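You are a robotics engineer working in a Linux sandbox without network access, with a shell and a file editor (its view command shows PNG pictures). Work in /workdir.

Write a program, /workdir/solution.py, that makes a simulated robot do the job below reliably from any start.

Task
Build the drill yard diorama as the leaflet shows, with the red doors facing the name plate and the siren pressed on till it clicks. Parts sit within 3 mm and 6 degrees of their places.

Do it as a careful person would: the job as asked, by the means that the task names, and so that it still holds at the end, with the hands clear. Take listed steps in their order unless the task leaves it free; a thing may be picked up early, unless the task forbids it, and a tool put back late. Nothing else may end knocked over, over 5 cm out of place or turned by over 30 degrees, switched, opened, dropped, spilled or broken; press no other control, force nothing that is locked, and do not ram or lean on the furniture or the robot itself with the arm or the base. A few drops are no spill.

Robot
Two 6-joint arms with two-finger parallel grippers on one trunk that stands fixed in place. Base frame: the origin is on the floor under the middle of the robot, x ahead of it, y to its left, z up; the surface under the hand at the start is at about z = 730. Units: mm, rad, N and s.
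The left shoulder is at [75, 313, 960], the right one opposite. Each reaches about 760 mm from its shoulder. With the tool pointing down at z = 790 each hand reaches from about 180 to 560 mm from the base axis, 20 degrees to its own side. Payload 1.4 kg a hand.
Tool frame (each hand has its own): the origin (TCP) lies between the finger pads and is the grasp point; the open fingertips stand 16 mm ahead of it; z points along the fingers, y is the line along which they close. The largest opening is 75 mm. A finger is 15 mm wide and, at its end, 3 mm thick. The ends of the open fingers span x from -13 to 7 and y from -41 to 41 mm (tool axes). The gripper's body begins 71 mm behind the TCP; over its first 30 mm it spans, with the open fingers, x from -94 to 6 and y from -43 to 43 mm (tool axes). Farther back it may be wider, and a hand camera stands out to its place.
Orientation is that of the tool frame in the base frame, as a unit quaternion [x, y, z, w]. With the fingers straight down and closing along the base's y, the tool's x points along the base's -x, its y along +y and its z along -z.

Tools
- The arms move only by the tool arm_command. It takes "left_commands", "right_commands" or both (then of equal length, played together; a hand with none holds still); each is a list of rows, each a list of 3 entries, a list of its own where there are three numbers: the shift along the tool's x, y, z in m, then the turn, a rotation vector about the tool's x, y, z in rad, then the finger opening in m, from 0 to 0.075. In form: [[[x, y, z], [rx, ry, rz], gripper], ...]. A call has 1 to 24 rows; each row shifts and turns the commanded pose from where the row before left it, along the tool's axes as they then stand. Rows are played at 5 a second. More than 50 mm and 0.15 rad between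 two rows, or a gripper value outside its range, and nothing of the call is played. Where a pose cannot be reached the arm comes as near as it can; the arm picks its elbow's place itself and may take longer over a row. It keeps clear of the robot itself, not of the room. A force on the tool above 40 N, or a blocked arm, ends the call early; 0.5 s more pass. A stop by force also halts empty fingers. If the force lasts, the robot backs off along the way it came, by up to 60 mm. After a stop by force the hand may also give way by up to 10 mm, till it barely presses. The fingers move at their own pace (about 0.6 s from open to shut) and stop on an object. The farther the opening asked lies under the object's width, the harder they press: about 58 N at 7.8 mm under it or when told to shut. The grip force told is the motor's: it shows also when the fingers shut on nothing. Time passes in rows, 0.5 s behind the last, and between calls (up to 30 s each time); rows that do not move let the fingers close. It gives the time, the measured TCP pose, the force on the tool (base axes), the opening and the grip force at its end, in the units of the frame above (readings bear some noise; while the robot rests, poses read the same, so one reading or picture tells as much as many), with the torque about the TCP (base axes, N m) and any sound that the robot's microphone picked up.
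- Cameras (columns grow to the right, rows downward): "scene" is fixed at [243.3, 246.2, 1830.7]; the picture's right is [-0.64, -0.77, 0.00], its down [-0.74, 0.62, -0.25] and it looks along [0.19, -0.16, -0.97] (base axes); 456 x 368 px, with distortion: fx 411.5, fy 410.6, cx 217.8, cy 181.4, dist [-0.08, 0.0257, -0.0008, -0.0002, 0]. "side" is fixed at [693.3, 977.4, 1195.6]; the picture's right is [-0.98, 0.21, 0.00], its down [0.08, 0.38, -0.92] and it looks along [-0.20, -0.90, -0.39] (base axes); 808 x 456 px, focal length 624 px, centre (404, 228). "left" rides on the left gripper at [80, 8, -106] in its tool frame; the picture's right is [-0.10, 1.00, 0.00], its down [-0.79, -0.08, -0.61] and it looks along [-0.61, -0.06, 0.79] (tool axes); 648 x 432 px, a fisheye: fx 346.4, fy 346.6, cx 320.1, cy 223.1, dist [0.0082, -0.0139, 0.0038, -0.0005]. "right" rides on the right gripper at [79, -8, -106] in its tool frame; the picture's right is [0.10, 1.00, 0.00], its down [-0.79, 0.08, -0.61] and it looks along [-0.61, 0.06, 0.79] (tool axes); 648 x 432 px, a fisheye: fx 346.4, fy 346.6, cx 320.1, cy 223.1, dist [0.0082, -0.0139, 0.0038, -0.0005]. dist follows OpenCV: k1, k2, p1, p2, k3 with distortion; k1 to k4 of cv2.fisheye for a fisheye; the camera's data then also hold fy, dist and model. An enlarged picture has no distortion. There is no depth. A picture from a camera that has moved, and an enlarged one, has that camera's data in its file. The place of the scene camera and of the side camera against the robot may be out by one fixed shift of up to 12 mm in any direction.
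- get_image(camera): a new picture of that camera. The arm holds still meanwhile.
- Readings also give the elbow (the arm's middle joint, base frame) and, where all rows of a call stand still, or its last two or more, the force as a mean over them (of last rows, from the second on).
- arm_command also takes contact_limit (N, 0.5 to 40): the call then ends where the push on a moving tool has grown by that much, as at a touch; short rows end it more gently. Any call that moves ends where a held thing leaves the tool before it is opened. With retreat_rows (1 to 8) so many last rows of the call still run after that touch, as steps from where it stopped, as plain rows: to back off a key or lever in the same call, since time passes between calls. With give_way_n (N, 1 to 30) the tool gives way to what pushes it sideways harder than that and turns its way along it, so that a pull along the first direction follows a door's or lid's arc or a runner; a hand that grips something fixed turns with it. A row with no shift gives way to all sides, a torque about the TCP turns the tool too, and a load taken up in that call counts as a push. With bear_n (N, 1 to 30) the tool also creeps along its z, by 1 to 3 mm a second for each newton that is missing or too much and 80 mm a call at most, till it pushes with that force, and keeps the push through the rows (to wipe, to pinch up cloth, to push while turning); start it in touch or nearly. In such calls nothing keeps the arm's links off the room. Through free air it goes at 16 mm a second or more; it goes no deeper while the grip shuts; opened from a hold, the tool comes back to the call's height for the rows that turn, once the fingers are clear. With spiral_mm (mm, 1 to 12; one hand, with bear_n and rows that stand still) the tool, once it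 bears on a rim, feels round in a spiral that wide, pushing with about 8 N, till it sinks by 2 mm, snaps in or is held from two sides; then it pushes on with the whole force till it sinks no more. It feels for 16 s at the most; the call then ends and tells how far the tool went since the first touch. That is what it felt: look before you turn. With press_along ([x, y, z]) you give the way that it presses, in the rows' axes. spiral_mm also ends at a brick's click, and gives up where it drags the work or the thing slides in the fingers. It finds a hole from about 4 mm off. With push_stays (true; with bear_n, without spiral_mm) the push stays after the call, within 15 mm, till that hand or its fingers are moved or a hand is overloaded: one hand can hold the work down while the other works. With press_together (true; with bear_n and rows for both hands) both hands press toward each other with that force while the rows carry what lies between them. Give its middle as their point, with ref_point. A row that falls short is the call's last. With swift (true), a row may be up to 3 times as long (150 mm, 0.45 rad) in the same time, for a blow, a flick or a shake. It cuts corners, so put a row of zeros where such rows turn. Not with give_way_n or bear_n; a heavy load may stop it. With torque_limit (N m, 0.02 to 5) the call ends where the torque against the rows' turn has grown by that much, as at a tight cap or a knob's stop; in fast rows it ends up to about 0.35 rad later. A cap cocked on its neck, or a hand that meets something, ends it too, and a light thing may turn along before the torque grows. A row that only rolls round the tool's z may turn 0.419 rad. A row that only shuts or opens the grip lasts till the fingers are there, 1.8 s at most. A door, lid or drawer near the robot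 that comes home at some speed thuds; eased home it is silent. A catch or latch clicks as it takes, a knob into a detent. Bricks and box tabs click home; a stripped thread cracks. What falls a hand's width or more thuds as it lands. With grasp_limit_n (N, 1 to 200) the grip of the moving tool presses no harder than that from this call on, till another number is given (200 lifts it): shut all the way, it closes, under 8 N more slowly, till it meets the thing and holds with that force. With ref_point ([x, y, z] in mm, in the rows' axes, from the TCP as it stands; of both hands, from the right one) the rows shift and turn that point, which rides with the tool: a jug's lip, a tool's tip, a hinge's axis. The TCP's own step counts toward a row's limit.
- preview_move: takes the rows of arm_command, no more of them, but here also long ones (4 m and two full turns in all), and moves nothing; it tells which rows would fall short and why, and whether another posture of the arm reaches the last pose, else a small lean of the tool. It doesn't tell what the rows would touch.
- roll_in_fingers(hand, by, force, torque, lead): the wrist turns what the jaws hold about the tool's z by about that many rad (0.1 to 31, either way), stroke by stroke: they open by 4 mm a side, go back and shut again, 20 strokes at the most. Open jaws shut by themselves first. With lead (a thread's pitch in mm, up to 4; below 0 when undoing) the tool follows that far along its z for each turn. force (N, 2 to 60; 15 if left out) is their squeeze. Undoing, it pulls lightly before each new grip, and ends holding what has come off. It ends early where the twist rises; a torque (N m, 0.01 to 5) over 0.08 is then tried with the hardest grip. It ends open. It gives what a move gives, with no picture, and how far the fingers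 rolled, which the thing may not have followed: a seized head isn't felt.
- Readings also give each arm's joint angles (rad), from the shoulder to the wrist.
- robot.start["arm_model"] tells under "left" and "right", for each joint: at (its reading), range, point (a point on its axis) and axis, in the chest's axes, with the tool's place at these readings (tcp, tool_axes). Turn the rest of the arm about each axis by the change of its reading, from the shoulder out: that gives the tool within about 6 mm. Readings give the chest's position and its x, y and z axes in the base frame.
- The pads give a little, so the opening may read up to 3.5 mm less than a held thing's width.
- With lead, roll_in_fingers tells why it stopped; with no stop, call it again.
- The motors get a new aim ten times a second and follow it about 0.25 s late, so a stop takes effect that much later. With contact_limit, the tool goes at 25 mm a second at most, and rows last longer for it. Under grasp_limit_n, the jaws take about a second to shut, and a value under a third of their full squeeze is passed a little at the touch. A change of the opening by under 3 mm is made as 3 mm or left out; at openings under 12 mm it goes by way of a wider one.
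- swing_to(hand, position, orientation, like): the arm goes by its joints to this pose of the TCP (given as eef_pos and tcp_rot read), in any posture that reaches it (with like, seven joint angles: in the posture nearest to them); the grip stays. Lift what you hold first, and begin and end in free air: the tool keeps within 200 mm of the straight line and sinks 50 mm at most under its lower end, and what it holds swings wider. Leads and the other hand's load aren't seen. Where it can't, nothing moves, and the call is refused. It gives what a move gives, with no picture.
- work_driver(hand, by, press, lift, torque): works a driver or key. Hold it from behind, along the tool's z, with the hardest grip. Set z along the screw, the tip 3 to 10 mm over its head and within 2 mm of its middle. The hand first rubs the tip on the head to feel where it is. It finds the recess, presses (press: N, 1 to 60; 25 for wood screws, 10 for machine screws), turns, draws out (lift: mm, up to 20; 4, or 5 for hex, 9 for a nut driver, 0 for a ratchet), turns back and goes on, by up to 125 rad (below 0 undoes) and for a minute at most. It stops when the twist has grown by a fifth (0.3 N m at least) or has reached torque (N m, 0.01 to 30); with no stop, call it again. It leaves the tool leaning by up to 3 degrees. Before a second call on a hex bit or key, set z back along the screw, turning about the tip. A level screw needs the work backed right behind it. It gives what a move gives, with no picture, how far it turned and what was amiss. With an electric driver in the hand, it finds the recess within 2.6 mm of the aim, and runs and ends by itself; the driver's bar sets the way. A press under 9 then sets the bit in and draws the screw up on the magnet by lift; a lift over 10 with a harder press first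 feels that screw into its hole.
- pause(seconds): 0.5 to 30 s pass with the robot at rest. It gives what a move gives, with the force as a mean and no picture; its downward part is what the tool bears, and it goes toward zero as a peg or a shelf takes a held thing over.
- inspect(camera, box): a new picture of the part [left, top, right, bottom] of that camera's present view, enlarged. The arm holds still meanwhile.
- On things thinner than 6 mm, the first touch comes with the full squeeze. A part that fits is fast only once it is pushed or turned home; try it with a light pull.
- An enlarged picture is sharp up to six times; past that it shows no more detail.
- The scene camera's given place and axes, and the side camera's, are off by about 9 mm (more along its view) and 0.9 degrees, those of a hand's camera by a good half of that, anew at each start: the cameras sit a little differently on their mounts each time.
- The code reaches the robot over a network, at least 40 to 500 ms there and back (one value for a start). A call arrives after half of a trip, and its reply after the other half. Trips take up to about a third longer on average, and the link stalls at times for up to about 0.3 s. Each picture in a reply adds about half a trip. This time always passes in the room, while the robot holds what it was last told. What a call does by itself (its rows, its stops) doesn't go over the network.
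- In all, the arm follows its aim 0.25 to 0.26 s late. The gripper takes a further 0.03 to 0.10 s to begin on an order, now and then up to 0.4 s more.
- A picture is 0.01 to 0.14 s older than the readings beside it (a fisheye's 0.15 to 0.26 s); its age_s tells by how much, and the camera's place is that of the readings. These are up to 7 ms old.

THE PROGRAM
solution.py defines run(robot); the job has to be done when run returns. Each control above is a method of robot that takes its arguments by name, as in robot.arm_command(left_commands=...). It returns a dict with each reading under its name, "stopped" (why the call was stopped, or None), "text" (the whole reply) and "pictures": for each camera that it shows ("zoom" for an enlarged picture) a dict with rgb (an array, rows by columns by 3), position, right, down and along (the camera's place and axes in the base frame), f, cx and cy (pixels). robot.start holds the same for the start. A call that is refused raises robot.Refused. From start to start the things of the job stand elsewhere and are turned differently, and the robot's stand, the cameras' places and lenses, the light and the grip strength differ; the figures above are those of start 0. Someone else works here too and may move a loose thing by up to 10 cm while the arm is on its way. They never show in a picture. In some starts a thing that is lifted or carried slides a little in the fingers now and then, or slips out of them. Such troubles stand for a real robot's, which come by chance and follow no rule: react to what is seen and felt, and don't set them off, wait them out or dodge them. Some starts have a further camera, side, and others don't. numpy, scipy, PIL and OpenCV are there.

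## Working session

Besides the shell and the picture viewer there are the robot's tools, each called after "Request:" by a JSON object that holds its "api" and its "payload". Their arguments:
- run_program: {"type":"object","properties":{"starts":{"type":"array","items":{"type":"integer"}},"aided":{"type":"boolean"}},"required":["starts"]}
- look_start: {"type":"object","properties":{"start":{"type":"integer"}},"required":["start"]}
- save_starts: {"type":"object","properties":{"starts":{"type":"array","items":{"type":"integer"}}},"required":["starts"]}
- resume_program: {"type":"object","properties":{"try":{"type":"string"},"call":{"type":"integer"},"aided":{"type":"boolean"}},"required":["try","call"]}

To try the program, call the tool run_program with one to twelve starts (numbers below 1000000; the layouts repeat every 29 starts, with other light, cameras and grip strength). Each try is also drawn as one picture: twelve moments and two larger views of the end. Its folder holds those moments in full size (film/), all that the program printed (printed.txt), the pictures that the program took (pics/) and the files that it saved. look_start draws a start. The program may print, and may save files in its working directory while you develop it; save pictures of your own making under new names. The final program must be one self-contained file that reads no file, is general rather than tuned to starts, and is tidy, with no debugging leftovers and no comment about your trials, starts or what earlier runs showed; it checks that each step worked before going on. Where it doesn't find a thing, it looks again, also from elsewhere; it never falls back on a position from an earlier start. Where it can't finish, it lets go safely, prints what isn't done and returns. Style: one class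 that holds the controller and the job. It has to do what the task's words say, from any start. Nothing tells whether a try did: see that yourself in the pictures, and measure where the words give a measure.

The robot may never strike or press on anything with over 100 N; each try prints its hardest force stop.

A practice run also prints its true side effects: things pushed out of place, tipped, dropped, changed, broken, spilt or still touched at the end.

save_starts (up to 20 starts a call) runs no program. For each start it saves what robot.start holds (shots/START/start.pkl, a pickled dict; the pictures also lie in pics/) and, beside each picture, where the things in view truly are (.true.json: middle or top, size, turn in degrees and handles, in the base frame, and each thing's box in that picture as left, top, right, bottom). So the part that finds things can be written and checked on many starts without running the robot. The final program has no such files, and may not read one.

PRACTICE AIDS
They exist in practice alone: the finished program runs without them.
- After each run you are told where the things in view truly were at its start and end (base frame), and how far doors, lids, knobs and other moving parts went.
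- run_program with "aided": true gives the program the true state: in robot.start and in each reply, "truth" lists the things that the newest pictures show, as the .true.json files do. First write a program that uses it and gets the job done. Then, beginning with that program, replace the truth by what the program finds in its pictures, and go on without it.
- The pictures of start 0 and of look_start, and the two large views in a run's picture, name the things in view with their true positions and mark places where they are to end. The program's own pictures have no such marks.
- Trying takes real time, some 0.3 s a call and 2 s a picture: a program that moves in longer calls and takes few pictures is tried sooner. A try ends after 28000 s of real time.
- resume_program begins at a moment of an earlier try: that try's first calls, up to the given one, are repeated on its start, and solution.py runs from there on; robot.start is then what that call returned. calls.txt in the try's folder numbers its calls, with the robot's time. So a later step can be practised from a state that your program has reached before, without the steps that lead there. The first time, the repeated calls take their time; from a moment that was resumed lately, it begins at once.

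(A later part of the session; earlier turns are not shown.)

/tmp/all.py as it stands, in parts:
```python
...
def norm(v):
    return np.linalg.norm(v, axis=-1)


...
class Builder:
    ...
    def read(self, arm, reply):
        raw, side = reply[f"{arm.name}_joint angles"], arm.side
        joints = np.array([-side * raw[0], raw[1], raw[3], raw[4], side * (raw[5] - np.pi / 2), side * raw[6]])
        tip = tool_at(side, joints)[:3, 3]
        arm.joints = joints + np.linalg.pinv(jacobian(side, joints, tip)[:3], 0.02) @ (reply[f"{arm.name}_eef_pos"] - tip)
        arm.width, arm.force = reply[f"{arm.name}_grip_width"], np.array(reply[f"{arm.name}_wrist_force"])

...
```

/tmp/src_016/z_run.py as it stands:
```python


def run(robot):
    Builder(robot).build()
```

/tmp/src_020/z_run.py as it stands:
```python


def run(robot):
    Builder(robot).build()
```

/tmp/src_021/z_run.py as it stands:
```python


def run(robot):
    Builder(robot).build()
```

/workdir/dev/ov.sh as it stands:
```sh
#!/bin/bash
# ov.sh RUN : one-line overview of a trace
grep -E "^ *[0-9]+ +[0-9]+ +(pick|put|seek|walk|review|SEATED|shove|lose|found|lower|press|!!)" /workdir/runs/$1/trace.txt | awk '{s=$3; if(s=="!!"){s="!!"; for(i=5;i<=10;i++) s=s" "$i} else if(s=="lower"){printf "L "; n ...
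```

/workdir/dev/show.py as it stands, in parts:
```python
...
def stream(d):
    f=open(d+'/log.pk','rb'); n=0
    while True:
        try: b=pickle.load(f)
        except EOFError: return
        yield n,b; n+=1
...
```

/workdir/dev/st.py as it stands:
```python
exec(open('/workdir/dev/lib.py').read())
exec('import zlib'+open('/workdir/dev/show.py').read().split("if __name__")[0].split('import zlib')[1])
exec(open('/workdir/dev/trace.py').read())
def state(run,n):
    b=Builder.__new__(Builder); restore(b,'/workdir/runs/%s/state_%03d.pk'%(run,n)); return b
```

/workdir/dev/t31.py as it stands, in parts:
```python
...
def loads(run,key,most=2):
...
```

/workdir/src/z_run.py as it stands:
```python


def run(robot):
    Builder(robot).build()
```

Request:
{"api": "run_program", "payload": {"starts": [2,5,6,7,10,11,15,16], "aided": true}}

```text
start 2: the program ran to its end; ended at 483 s after 355 calls; force stops 0; side effects: none; picture: runs/022_start2/film.png
truly, at the start (base frame, mm): tower ground storey middle [308.0, 311.0, 768.0], turned 69.0 degrees; tower window storey middle [590.0, 145.0, 765.0], turned -38.0 degrees; tower window storey middle [480.0, 456.0, 768.0], turned -14.0 degrees; tower roof deck middle [371.0, 424.0, 754.0], turned -84.0 degrees; model pump house middle [537.0, -135.0, 767.0], turned -95.0 degrees; pump house roof middle [417.0, -112.0, 752.0], turned -90.0 degrees; model water butt middle [290.0, -238.0, 758.0], turned 36.0 degrees; model lantern post middle [442.0, -217.0, 787.0], turned -90.0 degrees; model lantern post middle [502.0, -217.0, 787.0], turned -90.0 degrees; model siren middle [286.0, -8.0, 748.0], turned -131.0 degrees; diorama base middle [412.0, 103.0, 750.0], turned -90.0 degrees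; diorama project board middle [412.0, 103.0, 739.0], turned -90.0 degrees
truly, at the end (base frame, mm): tower ground storey middle [436.0, 175.0, 782.0], turned -90.0 degrees; tower window storey middle [437.0, 175.0, 832.0], turned -90.0 degrees; tower window storey middle [437.0, 175.0, 882.0], turned -90.0 degrees; tower roof deck middle [437.0, 174.0, 918.0], turned -180.0 degrees; model pump house middle [438.0, 76.0, 781.0], turned -90.0 degrees; pump house roof middle [438.0, 76.0, 814.0], turned -90.0 degrees; model water butt middle [446.0, -1.0, 772.0], turned -21.0 degrees; model lantern post middle [366.0, 211.0, 792.0], turned -47.0 degrees; model lantern post middle [366.0, -5.0, 793.0], turned 148.0 degrees; model siren middle [437.0, 174.0, 936.0], turned -117.0 degrees; diorama base middle [412.0, 103.0, 750.0], turned -90.0 degrees
The diorama is built.
done 10 real 1866 cpu 87 sim 483

start 5: the program ran to its end; ended at 644 s after 376 calls; force stops 0; side effects: none; picture: runs/022_start5/film.png
truly, at the start (base frame, mm): tower ground storey middle [328.0, 85.0, 768.0], turned 166.0 degrees; tower window storey middle [538.0, 329.0, 768.0], turned 4.0 degrees; tower window storey middle [591.0, 177.0, 768.0], turned 102.0 degrees; tower roof deck middle [364.0, 339.0, 754.0], turned 112.0 degrees; model pump house middle [582.0, 43.0, 767.0], turned 84.0 degrees; pump house roof middle [310.0, -57.0, 752.0], turned -34.0 degrees; model water butt middle [384.0, -326.0, 758.0], turned -34.0 degrees; model lantern post middle [492.0, -317.0, 787.0], turned -90.0 degrees; model lantern post middle [552.0, -317.0, 787.0], turned -90.0 degrees; model siren middle [355.0, -216.0, 748.0], turned -172.0 degrees; diorama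 base middle [462.0, 3.0, 750.0], turned -90.0 degrees; diorama project board middle [462.0, 3.0, 739.0], turned -90.0 degrees
truly, at the end (base frame, mm): tower ground storey middle [486.0, 75.0, 782.0], turned -91.0 degrees; tower window storey middle [485.0, 74.0, 882.0], turned 89.0 degrees; tower window storey middle [486.0, 74.0, 832.0], turned 89.0 degrees; tower roof deck middle [486.0, 74.0, 918.0], turned 89.0 degrees; model pump house middle [488.0, -25.0, 781.0], turned -90.0 degrees; pump house roof middle [489.0, -25.0, 814.0], turned 90.0 degrees; model water butt middle [496.0, -101.0, 772.0], turned -29.0 degrees; model lantern post middle [416.0, 111.0, 792.0], turned -31.0 degrees; model lantern post middle [416.0, -105.0, 792.0], turned 132.0 degrees; model siren middle [486.0, 74.0, 936.0], turned 143.0 degrees; diorama base middle [462.0, 3.0, 750.0], turned -90.0 degrees; diorama project board middle [462.0, 3.0, 739.0], turned -90.0 degrees
Setback: the right arm was stopped: stopped in row 7 (right hand): the held thing left the tool; the commanded pose is now the measured one
The diorama is built.
done 10 real 2387 cpu 109 sim 643

start 6: the program ran to its end; ended at 445 s after 339 calls; force stops 0; side effects: none; picture: runs/022_start6/film.png
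truly, at the start (base frame, mm): tower ground storey middle [287.0, 235.0, 766.0], turned 18.0 degrees; tower window storey middle [605.0, 243.0, 768.0], turned -156.0 degrees; tower window storey middle [562.0, 397.0, 768.0], turned -32.0 degrees; tower roof deck middle [350.0, 355.0, 754.0], turned 27.0 degrees; model pump house middle [619.0, 138.0, 767.0], turned 62.0 degrees; pump house roof middle [475.0, -97.0, 752.0], turned -80.0 degrees; model water butt middle [395.0, -274.0, 758.0], turned 42.0 degrees; model lantern post middle [492.0, -217.0, 787.0], turned -90.0 degrees; model lantern post middle [552.0, -217.0, 787.0], turned -90.0 degrees; model siren middle [366.0, -129.0, 748.0], turned 28.0 degrees; diorama base middle [462.0, 103.0, 750.0], turned -90.0 degrees; diorama project board middle [462.0, 103.0, 739.0], turned -90.0 degrees
truly, at the end (base frame, mm): tower ground storey middle [486.0, 175.0, 782.0], turned -90.0 degrees; tower window storey middle [486.0, 174.0, 832.0], turned 90.0 degrees; tower window storey middle [486.0, 174.0, 882.0], turned 0.0 degrees; tower roof deck middle [485.0, 174.0, 918.0], turned 180.0 degrees; model pump house middle [488.0, 75.0, 781.0], turned -90.0 degrees; pump house roof middle [488.0, 75.0, 814.0], turned -90.0 degrees; model water butt middle [496.0, -1.0, 772.0], turned 58.0 degrees; model lantern post middle [416.0, 211.0, 792.0], turned -89.0 degrees; model lantern post middle [416.0, -5.0, 792.0], turned 149.0 degrees; model siren middle [485.0, 174.0, 936.0], turned -17.0 degrees
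The diorama is built.
done 10 real 1780 cpu 77 sim 445

start 7: the program ran to its end; ended at 722 s after 438 calls; force stops 0; side effects: none; picture: runs/022_start7/film.png
truly, at the start (base frame, mm): tower ground storey middle [387.0, 217.0, 768.0], turned 147.0 degrees; tower window storey middle [501.0, 391.0, 768.0], turned 156.0 degrees; tower window storey middle [601.0, 401.0, 768.0], turned 40.0 degrees; tower roof deck middle [409.0, 331.0, 754.0], turned 75.0 degrees; model pump house middle [659.0, -2.0, 767.0], turned -168.0 degrees; pump house roof middle [370.0, -27.0, 752.0], turned 173.0 degrees; model water butt middle [456.0, -316.0, 758.0], turned -107.0 degrees; model lantern post middle [542.0, -267.0, 787.0], turned -90.0 degrees; model lantern post middle [602.0, -267.0, 787.0], turned -90.0 degrees; model siren middle [403.0, -142.0, 748.0], turned -13.0 degrees; diorama base middle [512.0, 53.0, 750.0], turned -90.0 degrees; diorama project board middle [512.0, 53.0, 739.0], turned -90.0 degrees
truly, at the end (base frame, mm): tower ground storey middle [536.0, 125.0, 782.0], turned -90.0 degrees; tower window storey middle [537.0, 125.0, 832.0], turned 90.0 degrees; tower window storey middle [537.0, 124.0, 882.0], turned 0.0 degrees; tower roof deck middle [536.0, 125.0, 918.0], turned 90.0 degrees; model pump house middle [538.0, 26.0, 781.0], turned -90.0 degrees; pump house roof middle [537.0, 26.0, 814.0], turned -90.0 degrees; model water butt middle [546.0, -51.0, 772.0], turned -105.0 degrees; model lantern post middle [466.0, 161.0, 792.0], turned 21.0 degrees; model lantern post middle [466.0, -55.0, 792.0], turned 147.0 degrees; model siren middle [536.0, 125.0, 936.0], turned -58.0 degrees
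Setback: the right arm was stopped: stopped in row 4 (right hand): the held thing left the tool; the commanded pose is now the measured one
Setback: the left arm was stopped: stopped in row 6 (left hand): the held thing left the tool; the commanded pose is now the measured one
Setback: the right arm was stopped: stopped in row 4 (right hand): the held thing left the tool; the commanded pose is now the measured one
Setback: the lantern post is hard to get at
The diorama is built.
done 10 real 2694 cpu 118 sim 721

start 10: the program ran to its end; ended at 563 s after 465 calls; force stops 0; side effects: none; picture: runs/022_start10/film.png
truly, at the start (base frame, mm): tower ground storey middle [240.0, 248.0, 766.0], turned -89.0 degrees; tower window storey middle [428.0, 318.0, 768.0], turned -167.0 degrees; tower window storey middle [540.0, 298.0, 768.0], turned 180.0 degrees; tower roof deck middle [340.0, 360.0, 754.0], turned -32.0 degrees; model pump house middle [533.0, -94.0, 767.0], turned -103.0 degrees; pump house roof middle [344.0, -137.0, 752.0], turned 177.0 degrees; model water butt middle [276.0, -251.0, 758.0], turned -11.0 degrees; model lantern post middle [442.0, -267.0, 787.0], turned -90.0 degrees; model lantern post middle [502.0, -267.0, 787.0], turned -90.0 degrees; model siren middle [235.0, -172.0, 739.0], turned -10.0 degrees; diorama base middle [412.0, 53.0, 750.0], turned -90.0 degrees; diorama project board middle [412.0, 53.0, 739.0], turned -90.0 degrees; diorama leaflet middle [717.0, -62.0, 863.0], turned -88.0 degrees
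truly, at the end (base frame, mm): tower ground storey middle [437.0, 125.0, 782.0], turned -90.0 degrees; tower window storey middle [437.0, 125.0, 832.0], turned 90.0 degrees; tower window storey middle [437.0, 125.0, 882.0], turned -90.0 degrees; tower roof deck middle [438.0, 125.0, 918.0], turned 0.0 degrees; model pump house middle [438.0, 25.0, 781.0], turned -90.0 degrees; pump house roof middle [439.0, 25.0, 814.0], turned 90.0 degrees; model water butt middle [446.0, -51.0, 772.0], turned -105.0 degrees; model lantern post middle [366.0, 161.0, 792.0], turned 0.0 degrees; model lantern post middle [366.0, -55.0, 793.0], turned 135.0 degrees; model siren middle [438.0, 125.0, 936.0], turned -158.0 degrees; diorama base middle [412.0, 53.0, 750.0], turned -90.0 degrees
Setback: the left arm was stopped: stopped in row 5 (left hand): the held thing left the tool; the commanded pose is now the measured one
Setback: the siren does not go into its place
The diorama is built.
done 10 real 2380 cpu 120 sim 563

start 11: the program ran to its end; ended at 578 s after 389 calls; force stops 0; side effects: none; picture: runs/022_start11/film.png
truly, at the start (base frame, mm): tower ground storey middle [242.0, 156.0, 766.0], turned -119.0 degrees; tower window storey middle [508.0, 272.0, 768.0], turned 49.0 degrees; tower window storey middle [567.0, -9.0, 768.0], turned -9.0 degrees; tower roof deck middle [310.0, 356.0, 754.0], turned -18.0 degrees; model pump house middle [587.0, -306.0, 765.0], turned 6.0 degrees; pump house roof middle [426.0, -213.0, 752.0], turned -90.0 degrees; model water butt middle [337.0, -312.0, 758.0], turned 149.0 degrees; model lantern post middle [442.0, -317.0, 787.0], turned -90.0 degrees; model lantern post middle [502.0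, -317.0, 787.0], turned -90.0 degrees; model siren middle [292.0, -211.0, 748.0], turned -23.0 degrees; diorama base middle [412.0, 3.0, 750.0], turned -90.0 degrees; diorama project board middle [412.0, 3.0, 739.0], turned -90.0 degrees
truly, at the end (base frame, mm): tower ground storey middle [436.0, 75.0, 782.0], turned -91.0 degrees; tower window storey middle [435.0, 75.0, 882.0], turned 89.0 degrees; tower window storey middle [436.0, 75.0, 832.0], turned -91.0 degrees; tower roof deck middle [435.0, 75.0, 918.0], turned -91.0 degrees; model pump house middle [438.0, -25.0, 781.0], turned -90.0 degrees; pump house roof middle [439.0, -24.0, 814.0], turned -90.0 degrees; model water butt middle [446.0, -101.0, 772.0], turned 75.0 degrees; model lantern post middle [366.0, 111.0, 792.0], turned -163.0 degrees; model lantern post middle [366.0, -105.0, 792.0], turned 117.0 degrees; model siren middle [435.0, 75.0, 936.0], turned -112.0 degrees; diorama base middle [412.0, 3.0, 750.0], turned -90.0 degrees; diorama project board middle [412.0, 3.0, 739.0], turned -90.0 degrees
Setback: the window storey is not between the fingers
Setback: the window storey is not between the fingers
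Setback: the left arm has no free way
Setback: the left arm has no free way
Setback: the left arm has no free way
The diorama is built.
done 10 real 2191 cpu 112 sim 578

start 15: the program ran to its end; ended at 442 s after 336 calls; force stops 0; side effects: none; picture: runs/022_start15/film.png
truly, at the start (base frame, mm): tower ground storey middle [288.0, 118.0, 768.0], turned 63.0 degrees; tower window storey middle [507.0, 377.0, 768.0], turned 148.0 degrees; tower window storey middle [563.0, 216.0, 768.0], turned -140.0 degrees; tower roof deck middle [293.0, 284.0, 754.0], turned 59.0 degrees; model pump house middle [600.0, -294.0, 764.0], turned -160.0 degrees; pump house roof middle [434.0, -207.0, 752.0], turned 9.0 degrees; model water butt middle [340.0, -393.0, 749.0], turned 52.0 degrees; model lantern post middle [442.0, -317.0, 787.0], turned -90.0 degrees; model lantern post middle [502.0, -317.0, 787.0], turned -90.0 degrees; model siren middle [317.0, -190.0, 748.0], turned 140.0 degrees; diorama base middle [412.0, 3.0, 750.0], turned -90.0 degrees; diorama project board middle [412.0, 3.0, 739.0], turned -90.0 degrees
truly, at the end (base frame, mm): tower ground storey middle [436.0, 75.0, 782.0], turned -90.0 degrees; tower window storey middle [435.0, 74.0, 882.0], turned 180.0 degrees; tower window storey middle [436.0, 75.0, 832.0], turned 90.0 degrees; tower roof deck middle [435.0, 74.0, 918.0], turned 90.0 degrees; model pump house middle [438.0, -25.0, 781.0], turned -90.0 degrees; pump house roof middle [439.0, -25.0, 814.0], turned 90.0 degrees; model water butt middle [446.0, -101.0, 772.0], turned 107.0 degrees; model lantern post middle [366.0, 111.0, 792.0], turned -167.0 degrees; model lantern post middle [366.0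, -105.0, 793.0], turned -48.0 degrees; model siren middle [435.0, 74.0, 936.0], turned -162.0 degrees; diorama base middle [412.0, 3.0, 750.0], turned -90.0 degrees; diorama project board middle [412.0, 3.0, 739.0], turned -90.0 degrees
The diorama is built.
done 10 real 1836 cpu 78 sim 441

start 16: the program ran to its end; ended at 462 s after 317 calls; force stops 0; side effects: none; picture: runs/022_start16/film.png
truly, at the start (base frame, mm): tower ground storey middle [377.0, 287.0, 768.0], turned 77.0 degrees; tower window storey middle [562.0, 351.0, 768.0], turned -78.0 degrees; tower window storey middle [465.0, 324.0, 768.0], turned 73.0 degrees; tower roof deck middle [369.0, 426.0, 754.0], turned 11.0 degrees; model pump house middle [550.0, 154.0, 767.0], turned -23.0 degrees; pump house roof middle [386.0, -136.0, 752.0], turned -123.0 degrees; model water butt middle [360.0, -294.0, 749.0], turned 59.0 degrees; model lantern post middle [442.0, -217.0, 787.0], turned -90.0 degrees; model lantern post middle [502.0, -217.0, 787.0], turned -90.0 degrees; model siren middle [257.0, -146.0, 748.0], turned 130.0 degrees; diorama base middle [412.0, 103.0, 750.0], turned -90.0 degrees; diorama project board middle [412.0, 103.0, 739.0], turned -90.0 degrees; diorama leaflet middle [733.0, 206.0, 863.0], turned -92.0 degrees
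truly, at the end (base frame, mm): tower ground storey middle [436.0, 175.0, 782.0], turned -90.0 degrees; tower window storey middle [437.0, 174.0, 882.0], turned -90.0 degrees; tower window storey middle [437.0, 174.0, 832.0], turned 90.0 degrees; tower roof deck middle [438.0, 173.0, 918.0], turned 90.0 degrees; model pump house middle [438.0, 75.0, 781.0], turned -90.0 degrees; pump house roof middle [438.0, 74.0, 814.0], turned -90.0 degrees; model water butt middle [446.0, -1.0, 772.0], turned -95.0 degrees; model lantern post middle [366.0, 211.0, 792.0], turned -75.0 degrees; model lantern post middle [366.0, -5.0, 792.0], turned 149.0 degrees; model siren middle [438.0, 173.0, 936.0], turned -96.0 degrees; diorama base middle [412.0, 103.0, 750.0], turned -90.0 degrees
The diorama is built.
done 10 real 1827 cpu 67 sim 462
```

```bash
cd /workdir; cp -r src /tmp/src_022; cat > dev/final.py <<'EOF'
"""final.py RUN... : last true offsets of the parts from their places in the base's frame"""
exec(open('/workdir/dev/st.py').read())
for run in sys.argv[1:]:
    last={}; hist=[]
    for n,b in stream(run):
        name,k,r=pickle.loads(zlib.decompress(b))
        seen={}
        for t in r.get('truth',[]) or []: seen.setdefault(t['name'],[]).append(t)
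        for a,v in seen.items():
            if len(v)>=len(last.get(a,[])): last[a]=v
    B=np.array(last['diorama base'][0]['centre'])[:2]; o=''
    for a in ('tower ground storey','tower window storey','tower roof deck','model siren'):
        for t in sorted(last[a],key=lambda t:t['centre'][2]): d=np.array(t['centre'])[:2]-B-(24,72); o+=' (%.1f,%.1f)'%tuple(d)
    print(run[-12:],o,'%.2f'%norm(d),'z',t['centre'][2],[p['centre'][2] for p in last['model lantern post']],[p['tilt'] for p in last['model lantern post']])
EOF
python3 dev/final.py runs/022_start* runs/021_start*; for r in 2 5 6 7 10 11 15 16; do echo == $r; dev/ov.sh 022_start$r | cut -c1-2500; done
```

```text
/022_start10  (1.0,0.0) (1.0,0.0) (1.0,0.0) (2.0,0.0) (2.0,0.0) 2.00 z 936.0 [792.0, 793.0] [0, 0]
/022_start11  (0.0,0.0) (0.0,0.0) (-1.0,0.0) (-1.0,0.0) (-1.0,0.0) 1.00 z 936.0 [792.0, 792.0] [0, 0]
/022_start15  (0.0,0.0) (0.0,0.0) (-1.0,-1.0) (-1.0,-1.0) (-1.0,-1.0) 1.41 z 936.0 [792.0, 793.0] [0, 0]
/022_start16  (0.0,0.0) (1.0,-1.0) (1.0,-1.0) (2.0,-2.0) (2.0,-2.0) 2.83 z 936.0 [792.0, 792.0] [0, 0]
s/022_start2  (0.0,0.0) (1.0,0.0) (1.0,0.0) (1.0,-1.0) (1.0,-1.0) 1.41 z 936.0 [792.0, 793.0] [0, 0]
s/022_start5  (0.0,0.0) (0.0,-1.0) (-1.0,-1.0) (0.0,-1.0) (0.0,-1.0) 1.00 z 936.0 [792.0, 792.0] [0, 0]
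s/022_start6  (0.0,0.0) (0.0,-1.0) (0.0,-1.0) (-1.0,-1.0) (-1.0,-1.0) 1.41 z 936.0 [792.0, 792.0] [0, 0]
s/022_start7  (0.0,0.0) (1.0,0.0) (1.0,-1.0) (0.0,0.0) (0.0,0.0) 0.00 z 936.0 [792.0, 792.0] [0, 0]
s/021_start0  (0.0,0.0) (0.0,0.0) (0.0,0.0) (-1.0,0.0) (-1.0,0.0) 1.00 z 936.0 [792.0, 793.0] [0, 0]
s/021_start1  (0.0,0.0) (0.0,-1.0) (0.0,-1.0) (0.0,-1.0) (0.0,-1.0) 1.00 z 936.0 [792.0, 792.0] [0, 0]
/021_start13  (0.0,0.0) (0.0,-1.0) (0.0,-1.0) (1.0,-1.0) (1.0,-1.0) 1.41 z 936.0 [792.0, 792.0] [0, 0]
/021_start20  (0.0,0.0) (0.0,-1.0) (0.0,-1.0) (0.0,-1.0) (0.0,-1.0) 1.00 z 936.0 [792.0, 792.0] [0, 0]
/021_start21  (0.0,0.0) (0.0,-1.0) (0.0,-1.0) (-1.0,-1.0) (-1.0,-1.0) 1.41 z 936.0 [792.0, 792.0] [0, 0]
s/021_start3  (0.0,0.0) (0.0,0.0) (-1.0,0.0) (-1.0,-1.0) (-1.0,-1.0) 1.41 z 936.0 [792.0, 792.0] [0, 0]
== 2
0:seek_base  13:found ('water 28:pick water put38 L OK@84 | 61:pick pump put70 L OK@120 | 86:pick roof put95 L OK@154 | 107:pick ground put114 L OK@186 | 127:pick window put136 L OK@216 | 150:pick window put157 L OK@243 | 169:pick roof put177 L OK@276 | 191:pick siren put200 L 221:press left OK@328 | 233:pick lantern put245 L L L OK@416 | 310:pick lantern put319 L OK@464 | 345:review  OK@476 | OK@476 | OK@476 | OK@476 | OK@476 | 
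== 5
0:seek_base  11:found ('water 24:pick water put33 34:lose water 34:!! right arm was stopped: stopped in 36:seek water 38:found ('water 38:pick water put48 L 62:pick water put71 L OK@150 | 92:pick pump put102 L 113:pick pump put122 L OK@242 | 138:pick roof put146 L OK@284 | 164:pick ground put173 L OK@328 | 189:pick window put197 L OK@357 | 209:pick window put218 L OK@402 | 236:pick roof put245 L OK@444 | 263:pick siren put275 L 293:press left OK@521 | 308:pick lantern put319 L OK@572 | 339:pick lantern put349 L OK@621 | 366:review  OK@635 | OK@635 | OK@635 | OK@635 | OK@635 | 
== 6
0:seek_base  12:found ('water 25:pick water put36 L OK@85 | 65:pick pump put74 L OK@125 | 91:pick roof put100 L OK@152 | 114:pick ground put122 L OK@184 | 138:pick window put145 L OK@214 | 159:pick window put167 L OK@244 | 183:pick roof put190 L OK@276 | 207:pick siren put219 L L 252:press left OK@344 | 267:pick lantern put276 L OK@386 | 299:pick lantern put309 L OK@426 | 329:review  OK@439 | OK@439 | OK@439 | OK@439 | OK@439 | 
== 7
0:seek_base  12:found ('water 25:pick water 36:lose water 36:!! right arm was stopped: stopped in 38:seek water 40:found ('water 40:pick water put50 L OK@116 | 73:pick pump put82 L OK@158 | 98:pick roof put106 L 119:lose siren 123:seek siren 125:found ('siren', OK@207 | 125:pick ground put135 L OK@246 | 147:pick window put155 L OK@288 | 173:pick window put181 182:lose window 182:!! left arm was stopped: stopped in 184:seek storey 186:found ('storey', 186:walk_round storey 188:pick window put197 L OK@354 | 209:pick roof put217 L OK@390 | 231:pick siren put243 L L L L 321:press left OK@540 | 335:pick lantern 345:lose lantern 345:!! right arm was stopped: stopped in 347:seek lantern 359:found ('lantern 359:pick lantern 367:!! lantern post is hard to get 368:pick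 lantern put376 L OK@649 | 396:pick lantern put405 L OK@700 | 428:review  OK@713 | OK@713 | OK@713 | OK@713 | OK@713 | 
== 10
0:seek_base  11:found ('water 25:pick water put34 L OK@74 | 54:pick pump put62 L OK@104 | 76:pick roof put85 L OK@139 | 99:walk_round storey 101:pick ground put109 L OK@170 | 125:pick window put134 L OK@201 | 148:pick window put156 L OK@227 | 168:pick roof put176 177:lose roof 177:!! left arm was stopped: stopped in 179:seek roof 181:found ('roof 181:pick roof put188 L OK@271 | 202:pick siren put216 L L L L L 300:!! siren does not go into its put301 L L L 350:press left OK@437 | 363:pick lantern put375 L L L OK@501 | 422:pick lantern put432 L OK@545 | 455:review  OK@557 | OK@557 | OK@557 | OK@557 | OK@557 | 
== 11
0:seek_base  11:found ('water 25:pick water put35 L OK@78 | 55:pick pump put64 L 74:pick pump put82 L OK@154 | 100:pick roof put108 L OK@186 | 126:pick ground put136 L OK@227 | 154:pick window 159:!! window storey is not between the 160:pick window 164:!! window storey is not between the 165:pick window put173 L 189:review  OK@288 | OK@288 | OK@288 | 194:pick window put201 L OK@320 | 215:pick roof put224 L OK@353 | 238:pick siren 238:!! left arm has no free way') 239:pick siren put249 249:!! left arm has no free way') put250 250:!! left arm has no free way') put251 L 268:pick siren put278 L 293:press left OK@451 | 303:pick lantern put313 L OK@506 | 340:pick lantern put350 L OK@559 | 379:review  OK@571 | OK@571 | OK@571 | OK@571 | OK@571 | 
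== 15
0:seek_base  12:found ('water 27:pick water put39 L L OK@87 | 68:pick pump put76 L OK@115 | 88:pick roof put96 L OK@143 | 108:pick ground put116 L OK@178 | 131:pick window put138 L OK@210 | 154:pick window put162 L OK@238 | 176:pick roof put183 L OK@264 | 195:pick siren put207 L L L 252:press left OK@339 | 265:pick lantern put276 L OK@390 | 300:pick lantern put310 L OK@422 | 326:review  OK@435 | OK@435 | OK@435 | OK@435 | OK@435 | 
== 16
0:seek_base  12:found ('water 27:pick water put37 40:lose roof L 61:seek roof 63:found ('roof', OK@92 | 63:pick pump put74 L OK@131 | 90:pick roof put98 L OK@168 | 114:pick ground put122 L OK@210 | 139:pick window put146 L OK@234 | 158:pick window put168 L OK@266 | 182:pick roof put190 L OK@297 | 202:pick siren put212 L 227:press left OK@348 | 241:pick lantern put250 L OK@394 | 273:pick lantern put284 L OK@443 | 307:review  OK@455 | OK@455 | OK@455 | OK@455 | OK@455 | 
```

```bash
cd /workdir; ls; cat build.sh; wc -l src/*.py; diff -rq src /tmp/src_022; ls runs | tail -20
```

```text
__pycache__
build.sh
dev
pics
runs
shots
solution.py
src
start0
#!/bin/bash
cd /workdir; cat src/[a-y]_*.py ${1:-src/z_run.py} > solution.py; python3 -m py_compile solution.py; wc -l solution.py
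    95 src/a_geom.py
    55 src/b_shapes.py
   184 src/b_things.py
   313 src/c_vision.py
   175 src/d_arm.py
   128 src/e_belief.py
   193 src/f_motion.py
   356 src/g_look.py
   156 src/h_plan.py
   228 src/i_hands.py
    98 src/j_job.py
     4 src/z_run.py
  1985 total
019_start4
019_start9
020_start1
020_start21
020_start28
020_start4
021_start0
021_start1
021_start13
021_start20
021_start21
021_start3
022_start10
022_start11
022_start15
022_start16
022_start2
022_start5
022_start6
022_start7
```

```bash
cd /workdir; cat src/a_geom.py src/b_shapes.py src/b_things.py
```

```text
import functools
import itertools
from types import SimpleNamespace as Bag

import cv2
import numpy as np
from scipy.linalg import block_diag
from scipy.spatial import ConvexHull
from scipy.spatial.transform import Rotation

# ---------------------------------------------------------------- poses

X, Y, Z = np.eye(3)
DEG = np.pi / 180


def turn(vector):
    return cv2.Rodrigues(np.asarray(vector, float))[0]


def turn_of(R):
    return Rotation.from_matrix(R[:3, :3]).as_rotvec()


def pose(R=np.eye(3), p=(0, 0, 0)):
    T = np.eye(4)
    T[:3, :3], T[:3, 3] = R, p
    return T


def shift(*p):
    return pose(p=np.ravel(p))


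def skew(v):
    return np.cross(np.eye(3), v)


def spin(axis, angles):
    """The pose, or the stack of poses, turned about a unit axis."""
    angles, K = np.asarray(angles, float)[..., None, None], np.pad(skew(axis), (0, 1))
    return np.eye(4) + np.sin(angles) * K + (1 - np.cos(angles)) * (K @ K)


def inv(T):
    """The inverse of one pose or of a stack of poses."""
    out = np.zeros_like(T)
    out[..., :3, :3] = np.swapaxes(T[..., :3, :3], -1, -2)
    out[..., :3, 3:] = -out[..., :3, :3] @ T[..., :3, 3:]
    out[..., 3, 3] = 1
    return out


def at(T, points):
    """Points carried by one pose or by a stack of poses."""
    points = np.asarray(points, float)
    if points.ndim == 1:
        return T[..., :3, :3] @ points + T[..., :3, 3]
    return points @ np.swapaxes(T[..., :3, :3], -1, -2) + T[..., None, :3, 3]


def about(pivot, twist):
    """The motion that turns by twist[3:] about a point and shifts it by twist[:3]."""
    R = turn(twist[3:])
    return pose(R, pivot - R @ pivot + twist[:3])


def twist_between(A, B):
    """Shift and turn, in the outer frame's axes, that take pose A to pose B."""
    return np.r_[B[:3, 3] - A[:3, 3], turn_of(B[:3, :3] @ A[:3, :3].T)]


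def close(A, B, mm, degrees):
    twist = twist_between(A, B)
    return norm(twist[:3]) < mm and norm(twist[3:]) < degrees * DEG


def blend(A, B, share):
    return about(A[:3, 3], twist_between(A, B) * share) @ A


def norm(v):
    return np.linalg.norm(v, axis=-1)


def unit(v):
    return v / (norm(v)[..., None] + 1e-12)


def spread(mm, degrees, R=np.eye(3)):
    """The covariance of a twist, from its deviations along and about the axes R."""
    axes = np.kron(np.eye(2), R)
    return axes @ np.diag(np.r_[np.ones(3) * mm, np.ones(3) * degrees * DEG] ** 2) @ axes.T


# ---------------------------------------------------------------- shapes (mm)

BRICK, TILE, CREAM, DOOR = (146, 83, 62), (138, 73, 57), (218, 207, 190), (150, 46, 40)
PANE, SLATE, ROAD, PAVING = (57, 57, 54), (79, 81, 86), (100, 100, 101), (184, 177, 163)
WOOD, PINE, YELLOW, WHITE = (90, 63, 41), (178, 146, 98), (200, 165, 75), (225, 220, 205)
BLUE, RED, GREEN, BAND = (56, 88, 135), (180, 48, 43), (55, 82, 62), (175, 155, 135)
GREY, CLOTH, IRON, GLASS = (143, 143, 136), (95, 118, 99), (68, 69, 72), (220, 205, 152)
STONE, BRASS, PAPER, CARBON = (170, 160, 143), (150, 115, 45), (220, 210, 195), (52, 52, 52)
SCARLET = (220, 52, 45)


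def solid(points, colour, top=None, hole=False):
    """A convex piece: its planes with their colours, and its edges with the normals beside them."""
    points = np.asarray(points, float)
    hull = ConvexHull(points)
    _, first, face = np.unique(hull.equations.round(4) + 0.0, axis=0, return_index=True, return_inverse=True)
    planes = hull.equations[first]
    edges = [(*np.intersect1d(hull.simplices[i], hull.simplices[j]), face[i], face[j])
             for i, row in enumerate(hull.neighbors) for j in row if face[i] < face[j]]
    a, b, left, right = np.array(edges).T
    colours = np.where(planes[:, 2:3] * (-1 if hole else 1) > 0.99, top or colour, colour)
    return Bag(points=points, planes=planes, colours=colours, hole=hole, ends=(a, b),
               edges=np.stack([points[a], points[b], planes[left, :3], planes[right, :3]], 1))


def loft(levels, colour, centre=(0, 0), **more):
    """A piece with rectangular cross sections: (z, half length, half width) each."""
    return solid([(centre[0] + i * x, centre[1] + j * y, z)
                  for z, x, y in levels for i in (-1, 1) for j in (-1, 1)], colour, **more)


def box(xs, ys, zs, colour, **more):
    return solid(list(itertools.product(xs, ys, zs)), colour, **more)


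def lathe(levels, colour, centre=(0, 0), sides=24, **more):
    """A round piece: (z, radius) each."""
    angles = np.arange(sides) * 2 * np.pi / sides
    return solid([(centre[0] + r * np.cos(a), centre[1] + r * np.sin(a), z)
                  for z, r in levels for a in angles], colour, **more)


def shape(pieces):
    """Pieces joined into one thing; those marked as holes are cut out of the others."""
    counts = [len(p.planes) for p in pieces]
    points = np.vstack([p.points for p in pieces])
    edges = np.vstack([p.edges for p in pieces])
    hole = np.array([p.hole for p in pieces])
    return Bag(planes=np.vstack([p.planes for p in pieces]), colours=np.vstack([p.colours for p in pieces]),
               starts=np.cumsum([0] + counts[:-1]), owner=np.repeat(np.arange(len(pieces)), counts),
               hole=hole, edges=edges, sharp=(edges[:, 2] * edges[:, 3]).sum(1) < 0.88,
               hollow=np.repeat(hole, [len(p.edges) for p in pieces]),
               low=points.min(0), high=points.max(0), pieces=pieces)


# ---------------------------------------------------------------- the kit (mm)
# Each thing's origin is the middle of its underside; doors and name plate face its -y.

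TABLE_Z, BOARD_HEIGHT, BASE_HEIGHT, PLUG_HEIGHT = 730, 9, 14, 8
TOWER_SITE, HOUSE_SITE, BUTT_SITE = (-72, 24), (28, 26), (104, 34)
POST_SITES, HOLDER_SITES = ((-108, -46), (108, -46)), ((320, 30), (320, 90))
PINCH = np.array([0.5, 0, 13])  # the spot between the fingertips, in the tool's frame
GAZE = unit(PINCH - (80, 0, -106))  # the way from the hand's camera to that spot
DOWN = pose(np.diag([-1.0, 1, -1]))
FINGER = ((16, -6, 0, 2.8), (-9, -29, 0.8, 7.2), (-30, -48, 2, 16), (-50, -80, 4.3, 24.4), (-60, -90, 4.3, 24.4))
FINGER_FRONT = 6.5  # with FINGER's z, x of the back edge, inner and outer face


def plug(z, x, y, centre=(0, 0)):
    return loft([(z, x, y), (z + PLUG_HEIGHT - 2, x, y), (z + PLUG_HEIGHT, x - 2, y - 2)], CREAM, centre)


def recess(x, y):
    return loft([(0, x, y), (PLUG_HEIGHT, x, y)], BRICK, hole=True)


def walls(x, y, z):
    return [loft([(0, x, y), (z - 4, x, y)], BRICK), loft([(z - 4, x, y), (z, x, y)], BAND),
            loft([(z - 1, x - 0.7, y - 0.7), (z + 0.05, x - 0.7, y - 0.7)], TILE),
            plug(z, x - 6.3, y - 6.3), recess(x - 5.8, y - 5.8)]


def framed(face, depth, xs, zs, colour):
    """A window or door leaf in its frame, on the wall that lies so many quarter turns from the front."""
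    def sheet(rim, proud, paint):
        corners = itertools.product((xs[0] + rim, xs[1] - rim), (1 - depth, -depth - proud),
                                    (zs[0] and zs[0] + rim, zs[1] - rim))
        return solid(at(spin(Z, face * np.pi / 2), list(corners)), paint)
    return [sheet(0, 0.05, CREAM), sheet(1.3, 0.1, colour)]


def doors(depth, middle, half, height):
    return [piece for xs in ((-half, 0.7), (-0.7, half))
            for piece in framed(0, depth, np.add(xs, middle), (0, height), DOOR)]


def base_pieces():
    z = BASE_HEIGHT
    pieces = [loft([(0, 130, 70), (z - 0.1, 130, 70)], WOOD), box((-42, 42), (-70.2, -69), (1.5, 11), BRASS),
              box((-128.7, 128.7), (-7.4, 68.7), (z - 1, z), PAVING),
              box((-128.7, 128.7), (-68.7, -7.4), (z - 1, z), ROAD),
              plug(z, 21.7, 21.7, TOWER_SITE), plug(z, 39.7, 19.7, HOUSE_SITE),
              lathe([(z, 19), (z + 8, 19)], CREAM, BUTT_SITE),
              lathe([(z + 0.01, 15.7), (z + 8, 15.7)], PAVING, BUTT_SITE, hole=True)]
    for site in POST_SITES:
        pieces += [lathe([(z, 10.9), (z + 3, 10.9)], CREAM, site), lathe([(5, 7.4), (z + 3, 7.4)], PANE, site, hole=True)]
    pieces += [box((x - 0.7, x + 0.7), (-63.5, -10.8), (z - 1, z + 0.05), WHITE) for x in (-13, 28.1, 69.2)]
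    pieces += [solid([(x + dx + side, y, h) for dx, y in ((0, -13.5), (10, -40.3))
                      for side in (-0.7, 0.7) for h in (z - 1, z + 0.05)], YELLOW)
               for x in -92.8 + 9.1 * np.arange(6)]
    return pieces


@functools.cache
def fingers(opening):
    """A gripper's two fingers and its body, in the tool's frame."""
    pieces = [solid([(x, side * (opening / 2 + y), z) for z, back, *faces in pair
                     for x in (back, FINGER_FRONT) for y in faces], CARBON)
              for side in (-1, 1) for pair in zip(FINGER, FINGER[1:])]
    form = shape(pieces + [box((-90, FINGER_FRONT), (-43, 43), (-90, -55), CARBON)])
    level = form.edges[:, :2, 2]
    form.edges, form.sharp, form.hollow = (
        values[(level.max(1) > -50) & ((level[:, 0] != level[:, 1]) | (level[:, 0] == FINGER[0][0]))]
        for values in (form.edges, form.sharp, form.hollow))
    return form


def kind(name, pieces, blocks=None, turns=1, key=None, rests=(), width=None, spots=(), sides=(0,), slants=(0, 0)):
    """A sort of thing.

    blocks are boxes (two corners each) that enclose it, turns is its symmetry about z and key the colour
    that gives it away. rests are its ways to lie other than upright, as an axis and degrees. The fingers
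    take it across its width at the spots (x, z), from the sides (degrees about z), and at need askew by up
    to the slants (degrees about z and x).
    """
    form = shape(pieces)
    blocks = np.array(blocks or [(form.low, form.high)], float)
    corners = np.vstack([piece.points for piece in pieces])
    rests = [spin(axis, degrees * DEG) for axis, degrees in ((Z, 0), *rests)]
    rests = [shift(0, 0, -at(rest, corners)[:, 2].min()) @ rest for rest in rests]
    counts = np.ceil((blocks[:, 1] - blocks[:, 0]) / 20).astype(int) + 1
    skin = [point for (low, high), count in zip(blocks, counts) if width
            for point in itertools.product(*map(np.linspace, low, high, count))]
    return Bag(name=name, form=form, blocks=blocks, middle=(form.low + form.high) / 2, corners=corners,
               radius=norm(form.high - form.low) / 2, skin=np.array(skin), key=key, rests=rests,
               turns=spin(Z, np.arange(turns) * 2 * np.pi / turns), round=turns == ROUND,
               width=width, spots=spots, sides=sides, slants=slants, grasps=None)


def storey(name, trim, turns):
    return kind(name, walls(28, 28, 50) + trim, [((-28, -28, 0), (28, 28, 50)), ((-22, -22, 50), (22, 22, 58))],
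                turns, BRICK, [(X, 90), (X, 180)] + [(X, -90), (Y, 90), (Y, -90)] * (turns == 1), 56,
                [(0, 26), (0, 38)], range(0, 360 // turns, 90), (26, 18))


ROUND = 24
STOREY = storey("storey", [], 4)
GROUND = storey("ground storey", doors(28, 0, 12.5, 39.3), 1)
WINDOW = storey("window storey", [p for k in range(4) for p in framed(k, 28, (-10.4, 10.4), (13.7, 38.7), PANE)], 4)
HOUSE_TRIM = [p for k in (1, 3) for p in framed(k, 46, (-9.4, 9.4), (16, 35.2), PANE)]
HOUSE_TRAITS = dict(blocks=[((-46, -26, 0), (46, 26, 48)), ((-40, -20, 48), (40, 20, 56))], key=BRICK, width=52,
                    rests=[(X, 90), (X, -90), (Y, 90), (Y, -90), (X, 180)],
                    spots=[(x, z) for x in (-36, -18, 0, 18, 36) for z in (24, 36)], slants=(26, 18))
SHELL = kind("pump house", walls(46, 26, 48) + HOUSE_TRIM, turns=2, **HOUSE_TRAITS)
HOUSE = kind("pump house", walls(46, 26, 48) + HOUSE_TRIM + doors(26, -21, 16, 37) + doors(26, 21, 16, 37),
             sides=(0, 180), **HOUSE_TRAITS)
ROOF = kind("roof", [loft([(0, 49, 29), (9.6, 49, 29)], STONE), loft([(9.6, 49, 29), (25.8, 49, 0.2)], SLATE),
                     loft([(24.5, 49, 1.3), (26.6, 49, 1.3)], TILE), recess(40.2, 20.2)],
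            [((-49, -29, 0), (49, 29, 10)), ((-49, -22, 10), (49, 22, 18)), ((-49, -9, 18), (49, 9, 27))],
            2, SLATE, [(X, 150), (Y, 90)], 58, [(x, z) for x in (-32, -16, 0, 16, 32) for z in (5, 6.5, 8)],
            slants=(26, 0))
DECK = kind("roof deck", [loft([(0, 29, 29), (12, 29, 29)], STONE), recess(22.2, 22.2),
                          lathe([(12, 6.9), (24.7, 6.9)], IRON), lathe([(24.7, 4.6), (30, 4.6), (31, 3.4)], IRON)]
            + [box(*[(-28, 28), (y - 0.9, y + 0.9)][::order], (20.8, 22.6), YELLOW)
               for order in (1, -1) for y in (-27.3, 27.3)],
            [((-29, -29, 0), (29, 29, 23)), ((-5, -5, 23), (5, 5, 31))],
            4, STONE, [(X, 90), (X, 163)], 58, [(x, z) for x in (-14, 0, 14) for z in (5.5, 7, 9)],
            slants=(26, 0))
SIREN = kind("siren", [lathe([(0, 9.5), (13.4, 9.5)], SCARLET), lathe([(13.4, 10.4), (16.4, 5.8), (17.8, 1)], RED),
                       lathe([(0, 4.8), (7.5, 4.8)], DOOR, hole=True)],
             turns=ROUND, key=RED, rests=[(X, 85), (X, 153)], width=20,
             spots=[(0, 5.5), (0, 7), (0, 9), (0, 11), (-3, 10), (3, 10)])
SLOTTED_SIREN = shape(SIREN.form.pieces + [solid(at(T, list(itertools.product((8.5, 9.6), (-0.6, 0.6), (4.2, 11.1)))), PANE)
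                                           for T in SIREN.turns[::2]])
BUTT = kind("water butt", [lathe([(0, 13.3), (1.7, 15), (34.4, 15), (36.6, 9.5), (38, 1)], BLUE)]
            + [lathe([(z - 0.6, 15.3), (z + 0.6, 15.3)], IRON) for z in (13.5, 27.9)],
            turns=ROUND, key=BLUE, rests=[(X, 90)], width=30, spots=[(0, 19), (0, 25)])
POST = kind("lantern post", [lathe([(0, 7), (29, 7), (35.2, 2.2)], GREEN, sides=16),
                             lathe([(30, 2.2), (79.1, 2.2)], GREEN, sides=16),
                             lathe([(79.1, 3.7), (90, 6.7)], GLASS, sides=16),
                             lathe([(90, 7.5), (96.3, 1.5), (97, 1)], GREEN, sides=16)],
            turns=ROUND, key=GREEN, rests=[(X, 90)], width=14, spots=[(0, 21), (0, 24), (-2.7, 21), (2.7, 21)])
BASE = kind("base", base_pieces(), [((-130, -70, 0), (130, 70, 14.5)), ((-94, 2, 14), (123, 53, 22))])
BOARD = kind("board", [loft([(0, 380, 160), (BOARD_HEIGHT, 380, 160)], PINE, top=GREY),
                       loft([(BOARD_HEIGHT, 15, 50), (BOARD_HEIGHT + 10, 15, 50)], PINE, (320, 60))],
             [((-380, -160, -20), (380, 160, BOARD_HEIGHT)), ((305, 10, 0), (335, 110, BOARD_HEIGHT + 10))])
TABLE = kind("table", [box((-700, 545), (-260, 560), (-20, 0), CLOTH)],
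             [((-700, -300, -100), (600, 600, 0)), ((545, -700, 0), (800, 600, 900))])
LEAFLET = kind("leaflet", [box((-210, 210), (0, 307), (-2, 0), PAPER)])
LEAFLET_SITE = shift(0, 233, 0) @ spin(X, 60 * DEG)  # about where it leans, in the board's frame
TRUNK = kind("trunk", [box((-100, 135), (-390, 390), (800, 905), CARBON)])
GUARD = kind("zone that the arms' controller shuns", [box((-100, 166), (-430, 430), (760, 885), CARBON)])
PARKED_HAND = kind("parked hand", [box((-120, 110), (-70, 70), (-280, 16), CARBON)])

# The leaflet's steps: the part, the step that it stands on (or the base), its place there,
# how deep it goes in, and from how far aside it is still guided in.
STEPS = ((BUTT, None, (*BUTT_SITE, BASE_HEIGHT), 8, 2.4),
         (HOUSE, None, (*HOUSE_SITE, BASE_HEIGHT), 8, 2.2),
         (ROOF, 1, (0, 0, 48), 8, 2.2),
         (GROUND, None, (*TOWER_SITE, BASE_HEIGHT), 8, 2.2),
         (WINDOW, 3, (0, 0, 50), 8, 2.2),
         (WINDOW, 4, (0, 0, 50), 8, 2.2),
         (DECK, 5, (0, 0, 50), 8, 2.2),
         (SIREN, 6, (0, 0, 23.5), 7.5, 1.4),
         (POST, None, (*POST_SITES[0], 5), 12, 1.4),
         (POST, None, (*POST_SITES[1], 5), 12, 1.4))


def alike(sort, T, near):
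    """Of the poses in which a part looks as it does at T, the one turned most like the pose near."""
    M, pitch = inv(T) @ near, 2 * np.pi / len(sort.turns)
    yaw = np.arctan2(M[1, 0] - M[0, 1], M[0, 0] + M[1, 1])
    return T @ spin(Z, yaw if sort.round else round(yaw / pitch) * pitch)


def misfit(sort, T, seat):
    """How far a part lies beside a seat and above it (mm), and how far it is turned from it (degrees)."""
    twist = twist_between(alike(sort, seat, T), T)
    return norm(twist[:2]), twist[2], norm(twist[3:]) / DEG


def sits(sort, T, seat):
    """Whether a part is in a seat, which its height tells best. The siren may stand loosely on its pin."""
    aside, above, askew = misfit(sort, T, seat)
    if sort is SIREN:
        return aside < 4 and -5 < above < 6 and askew < 20
    return abs(above) < 4 and (aside < 6 and askew < 8 if sort.round else aside < 2.6 and askew < 4.5)
```

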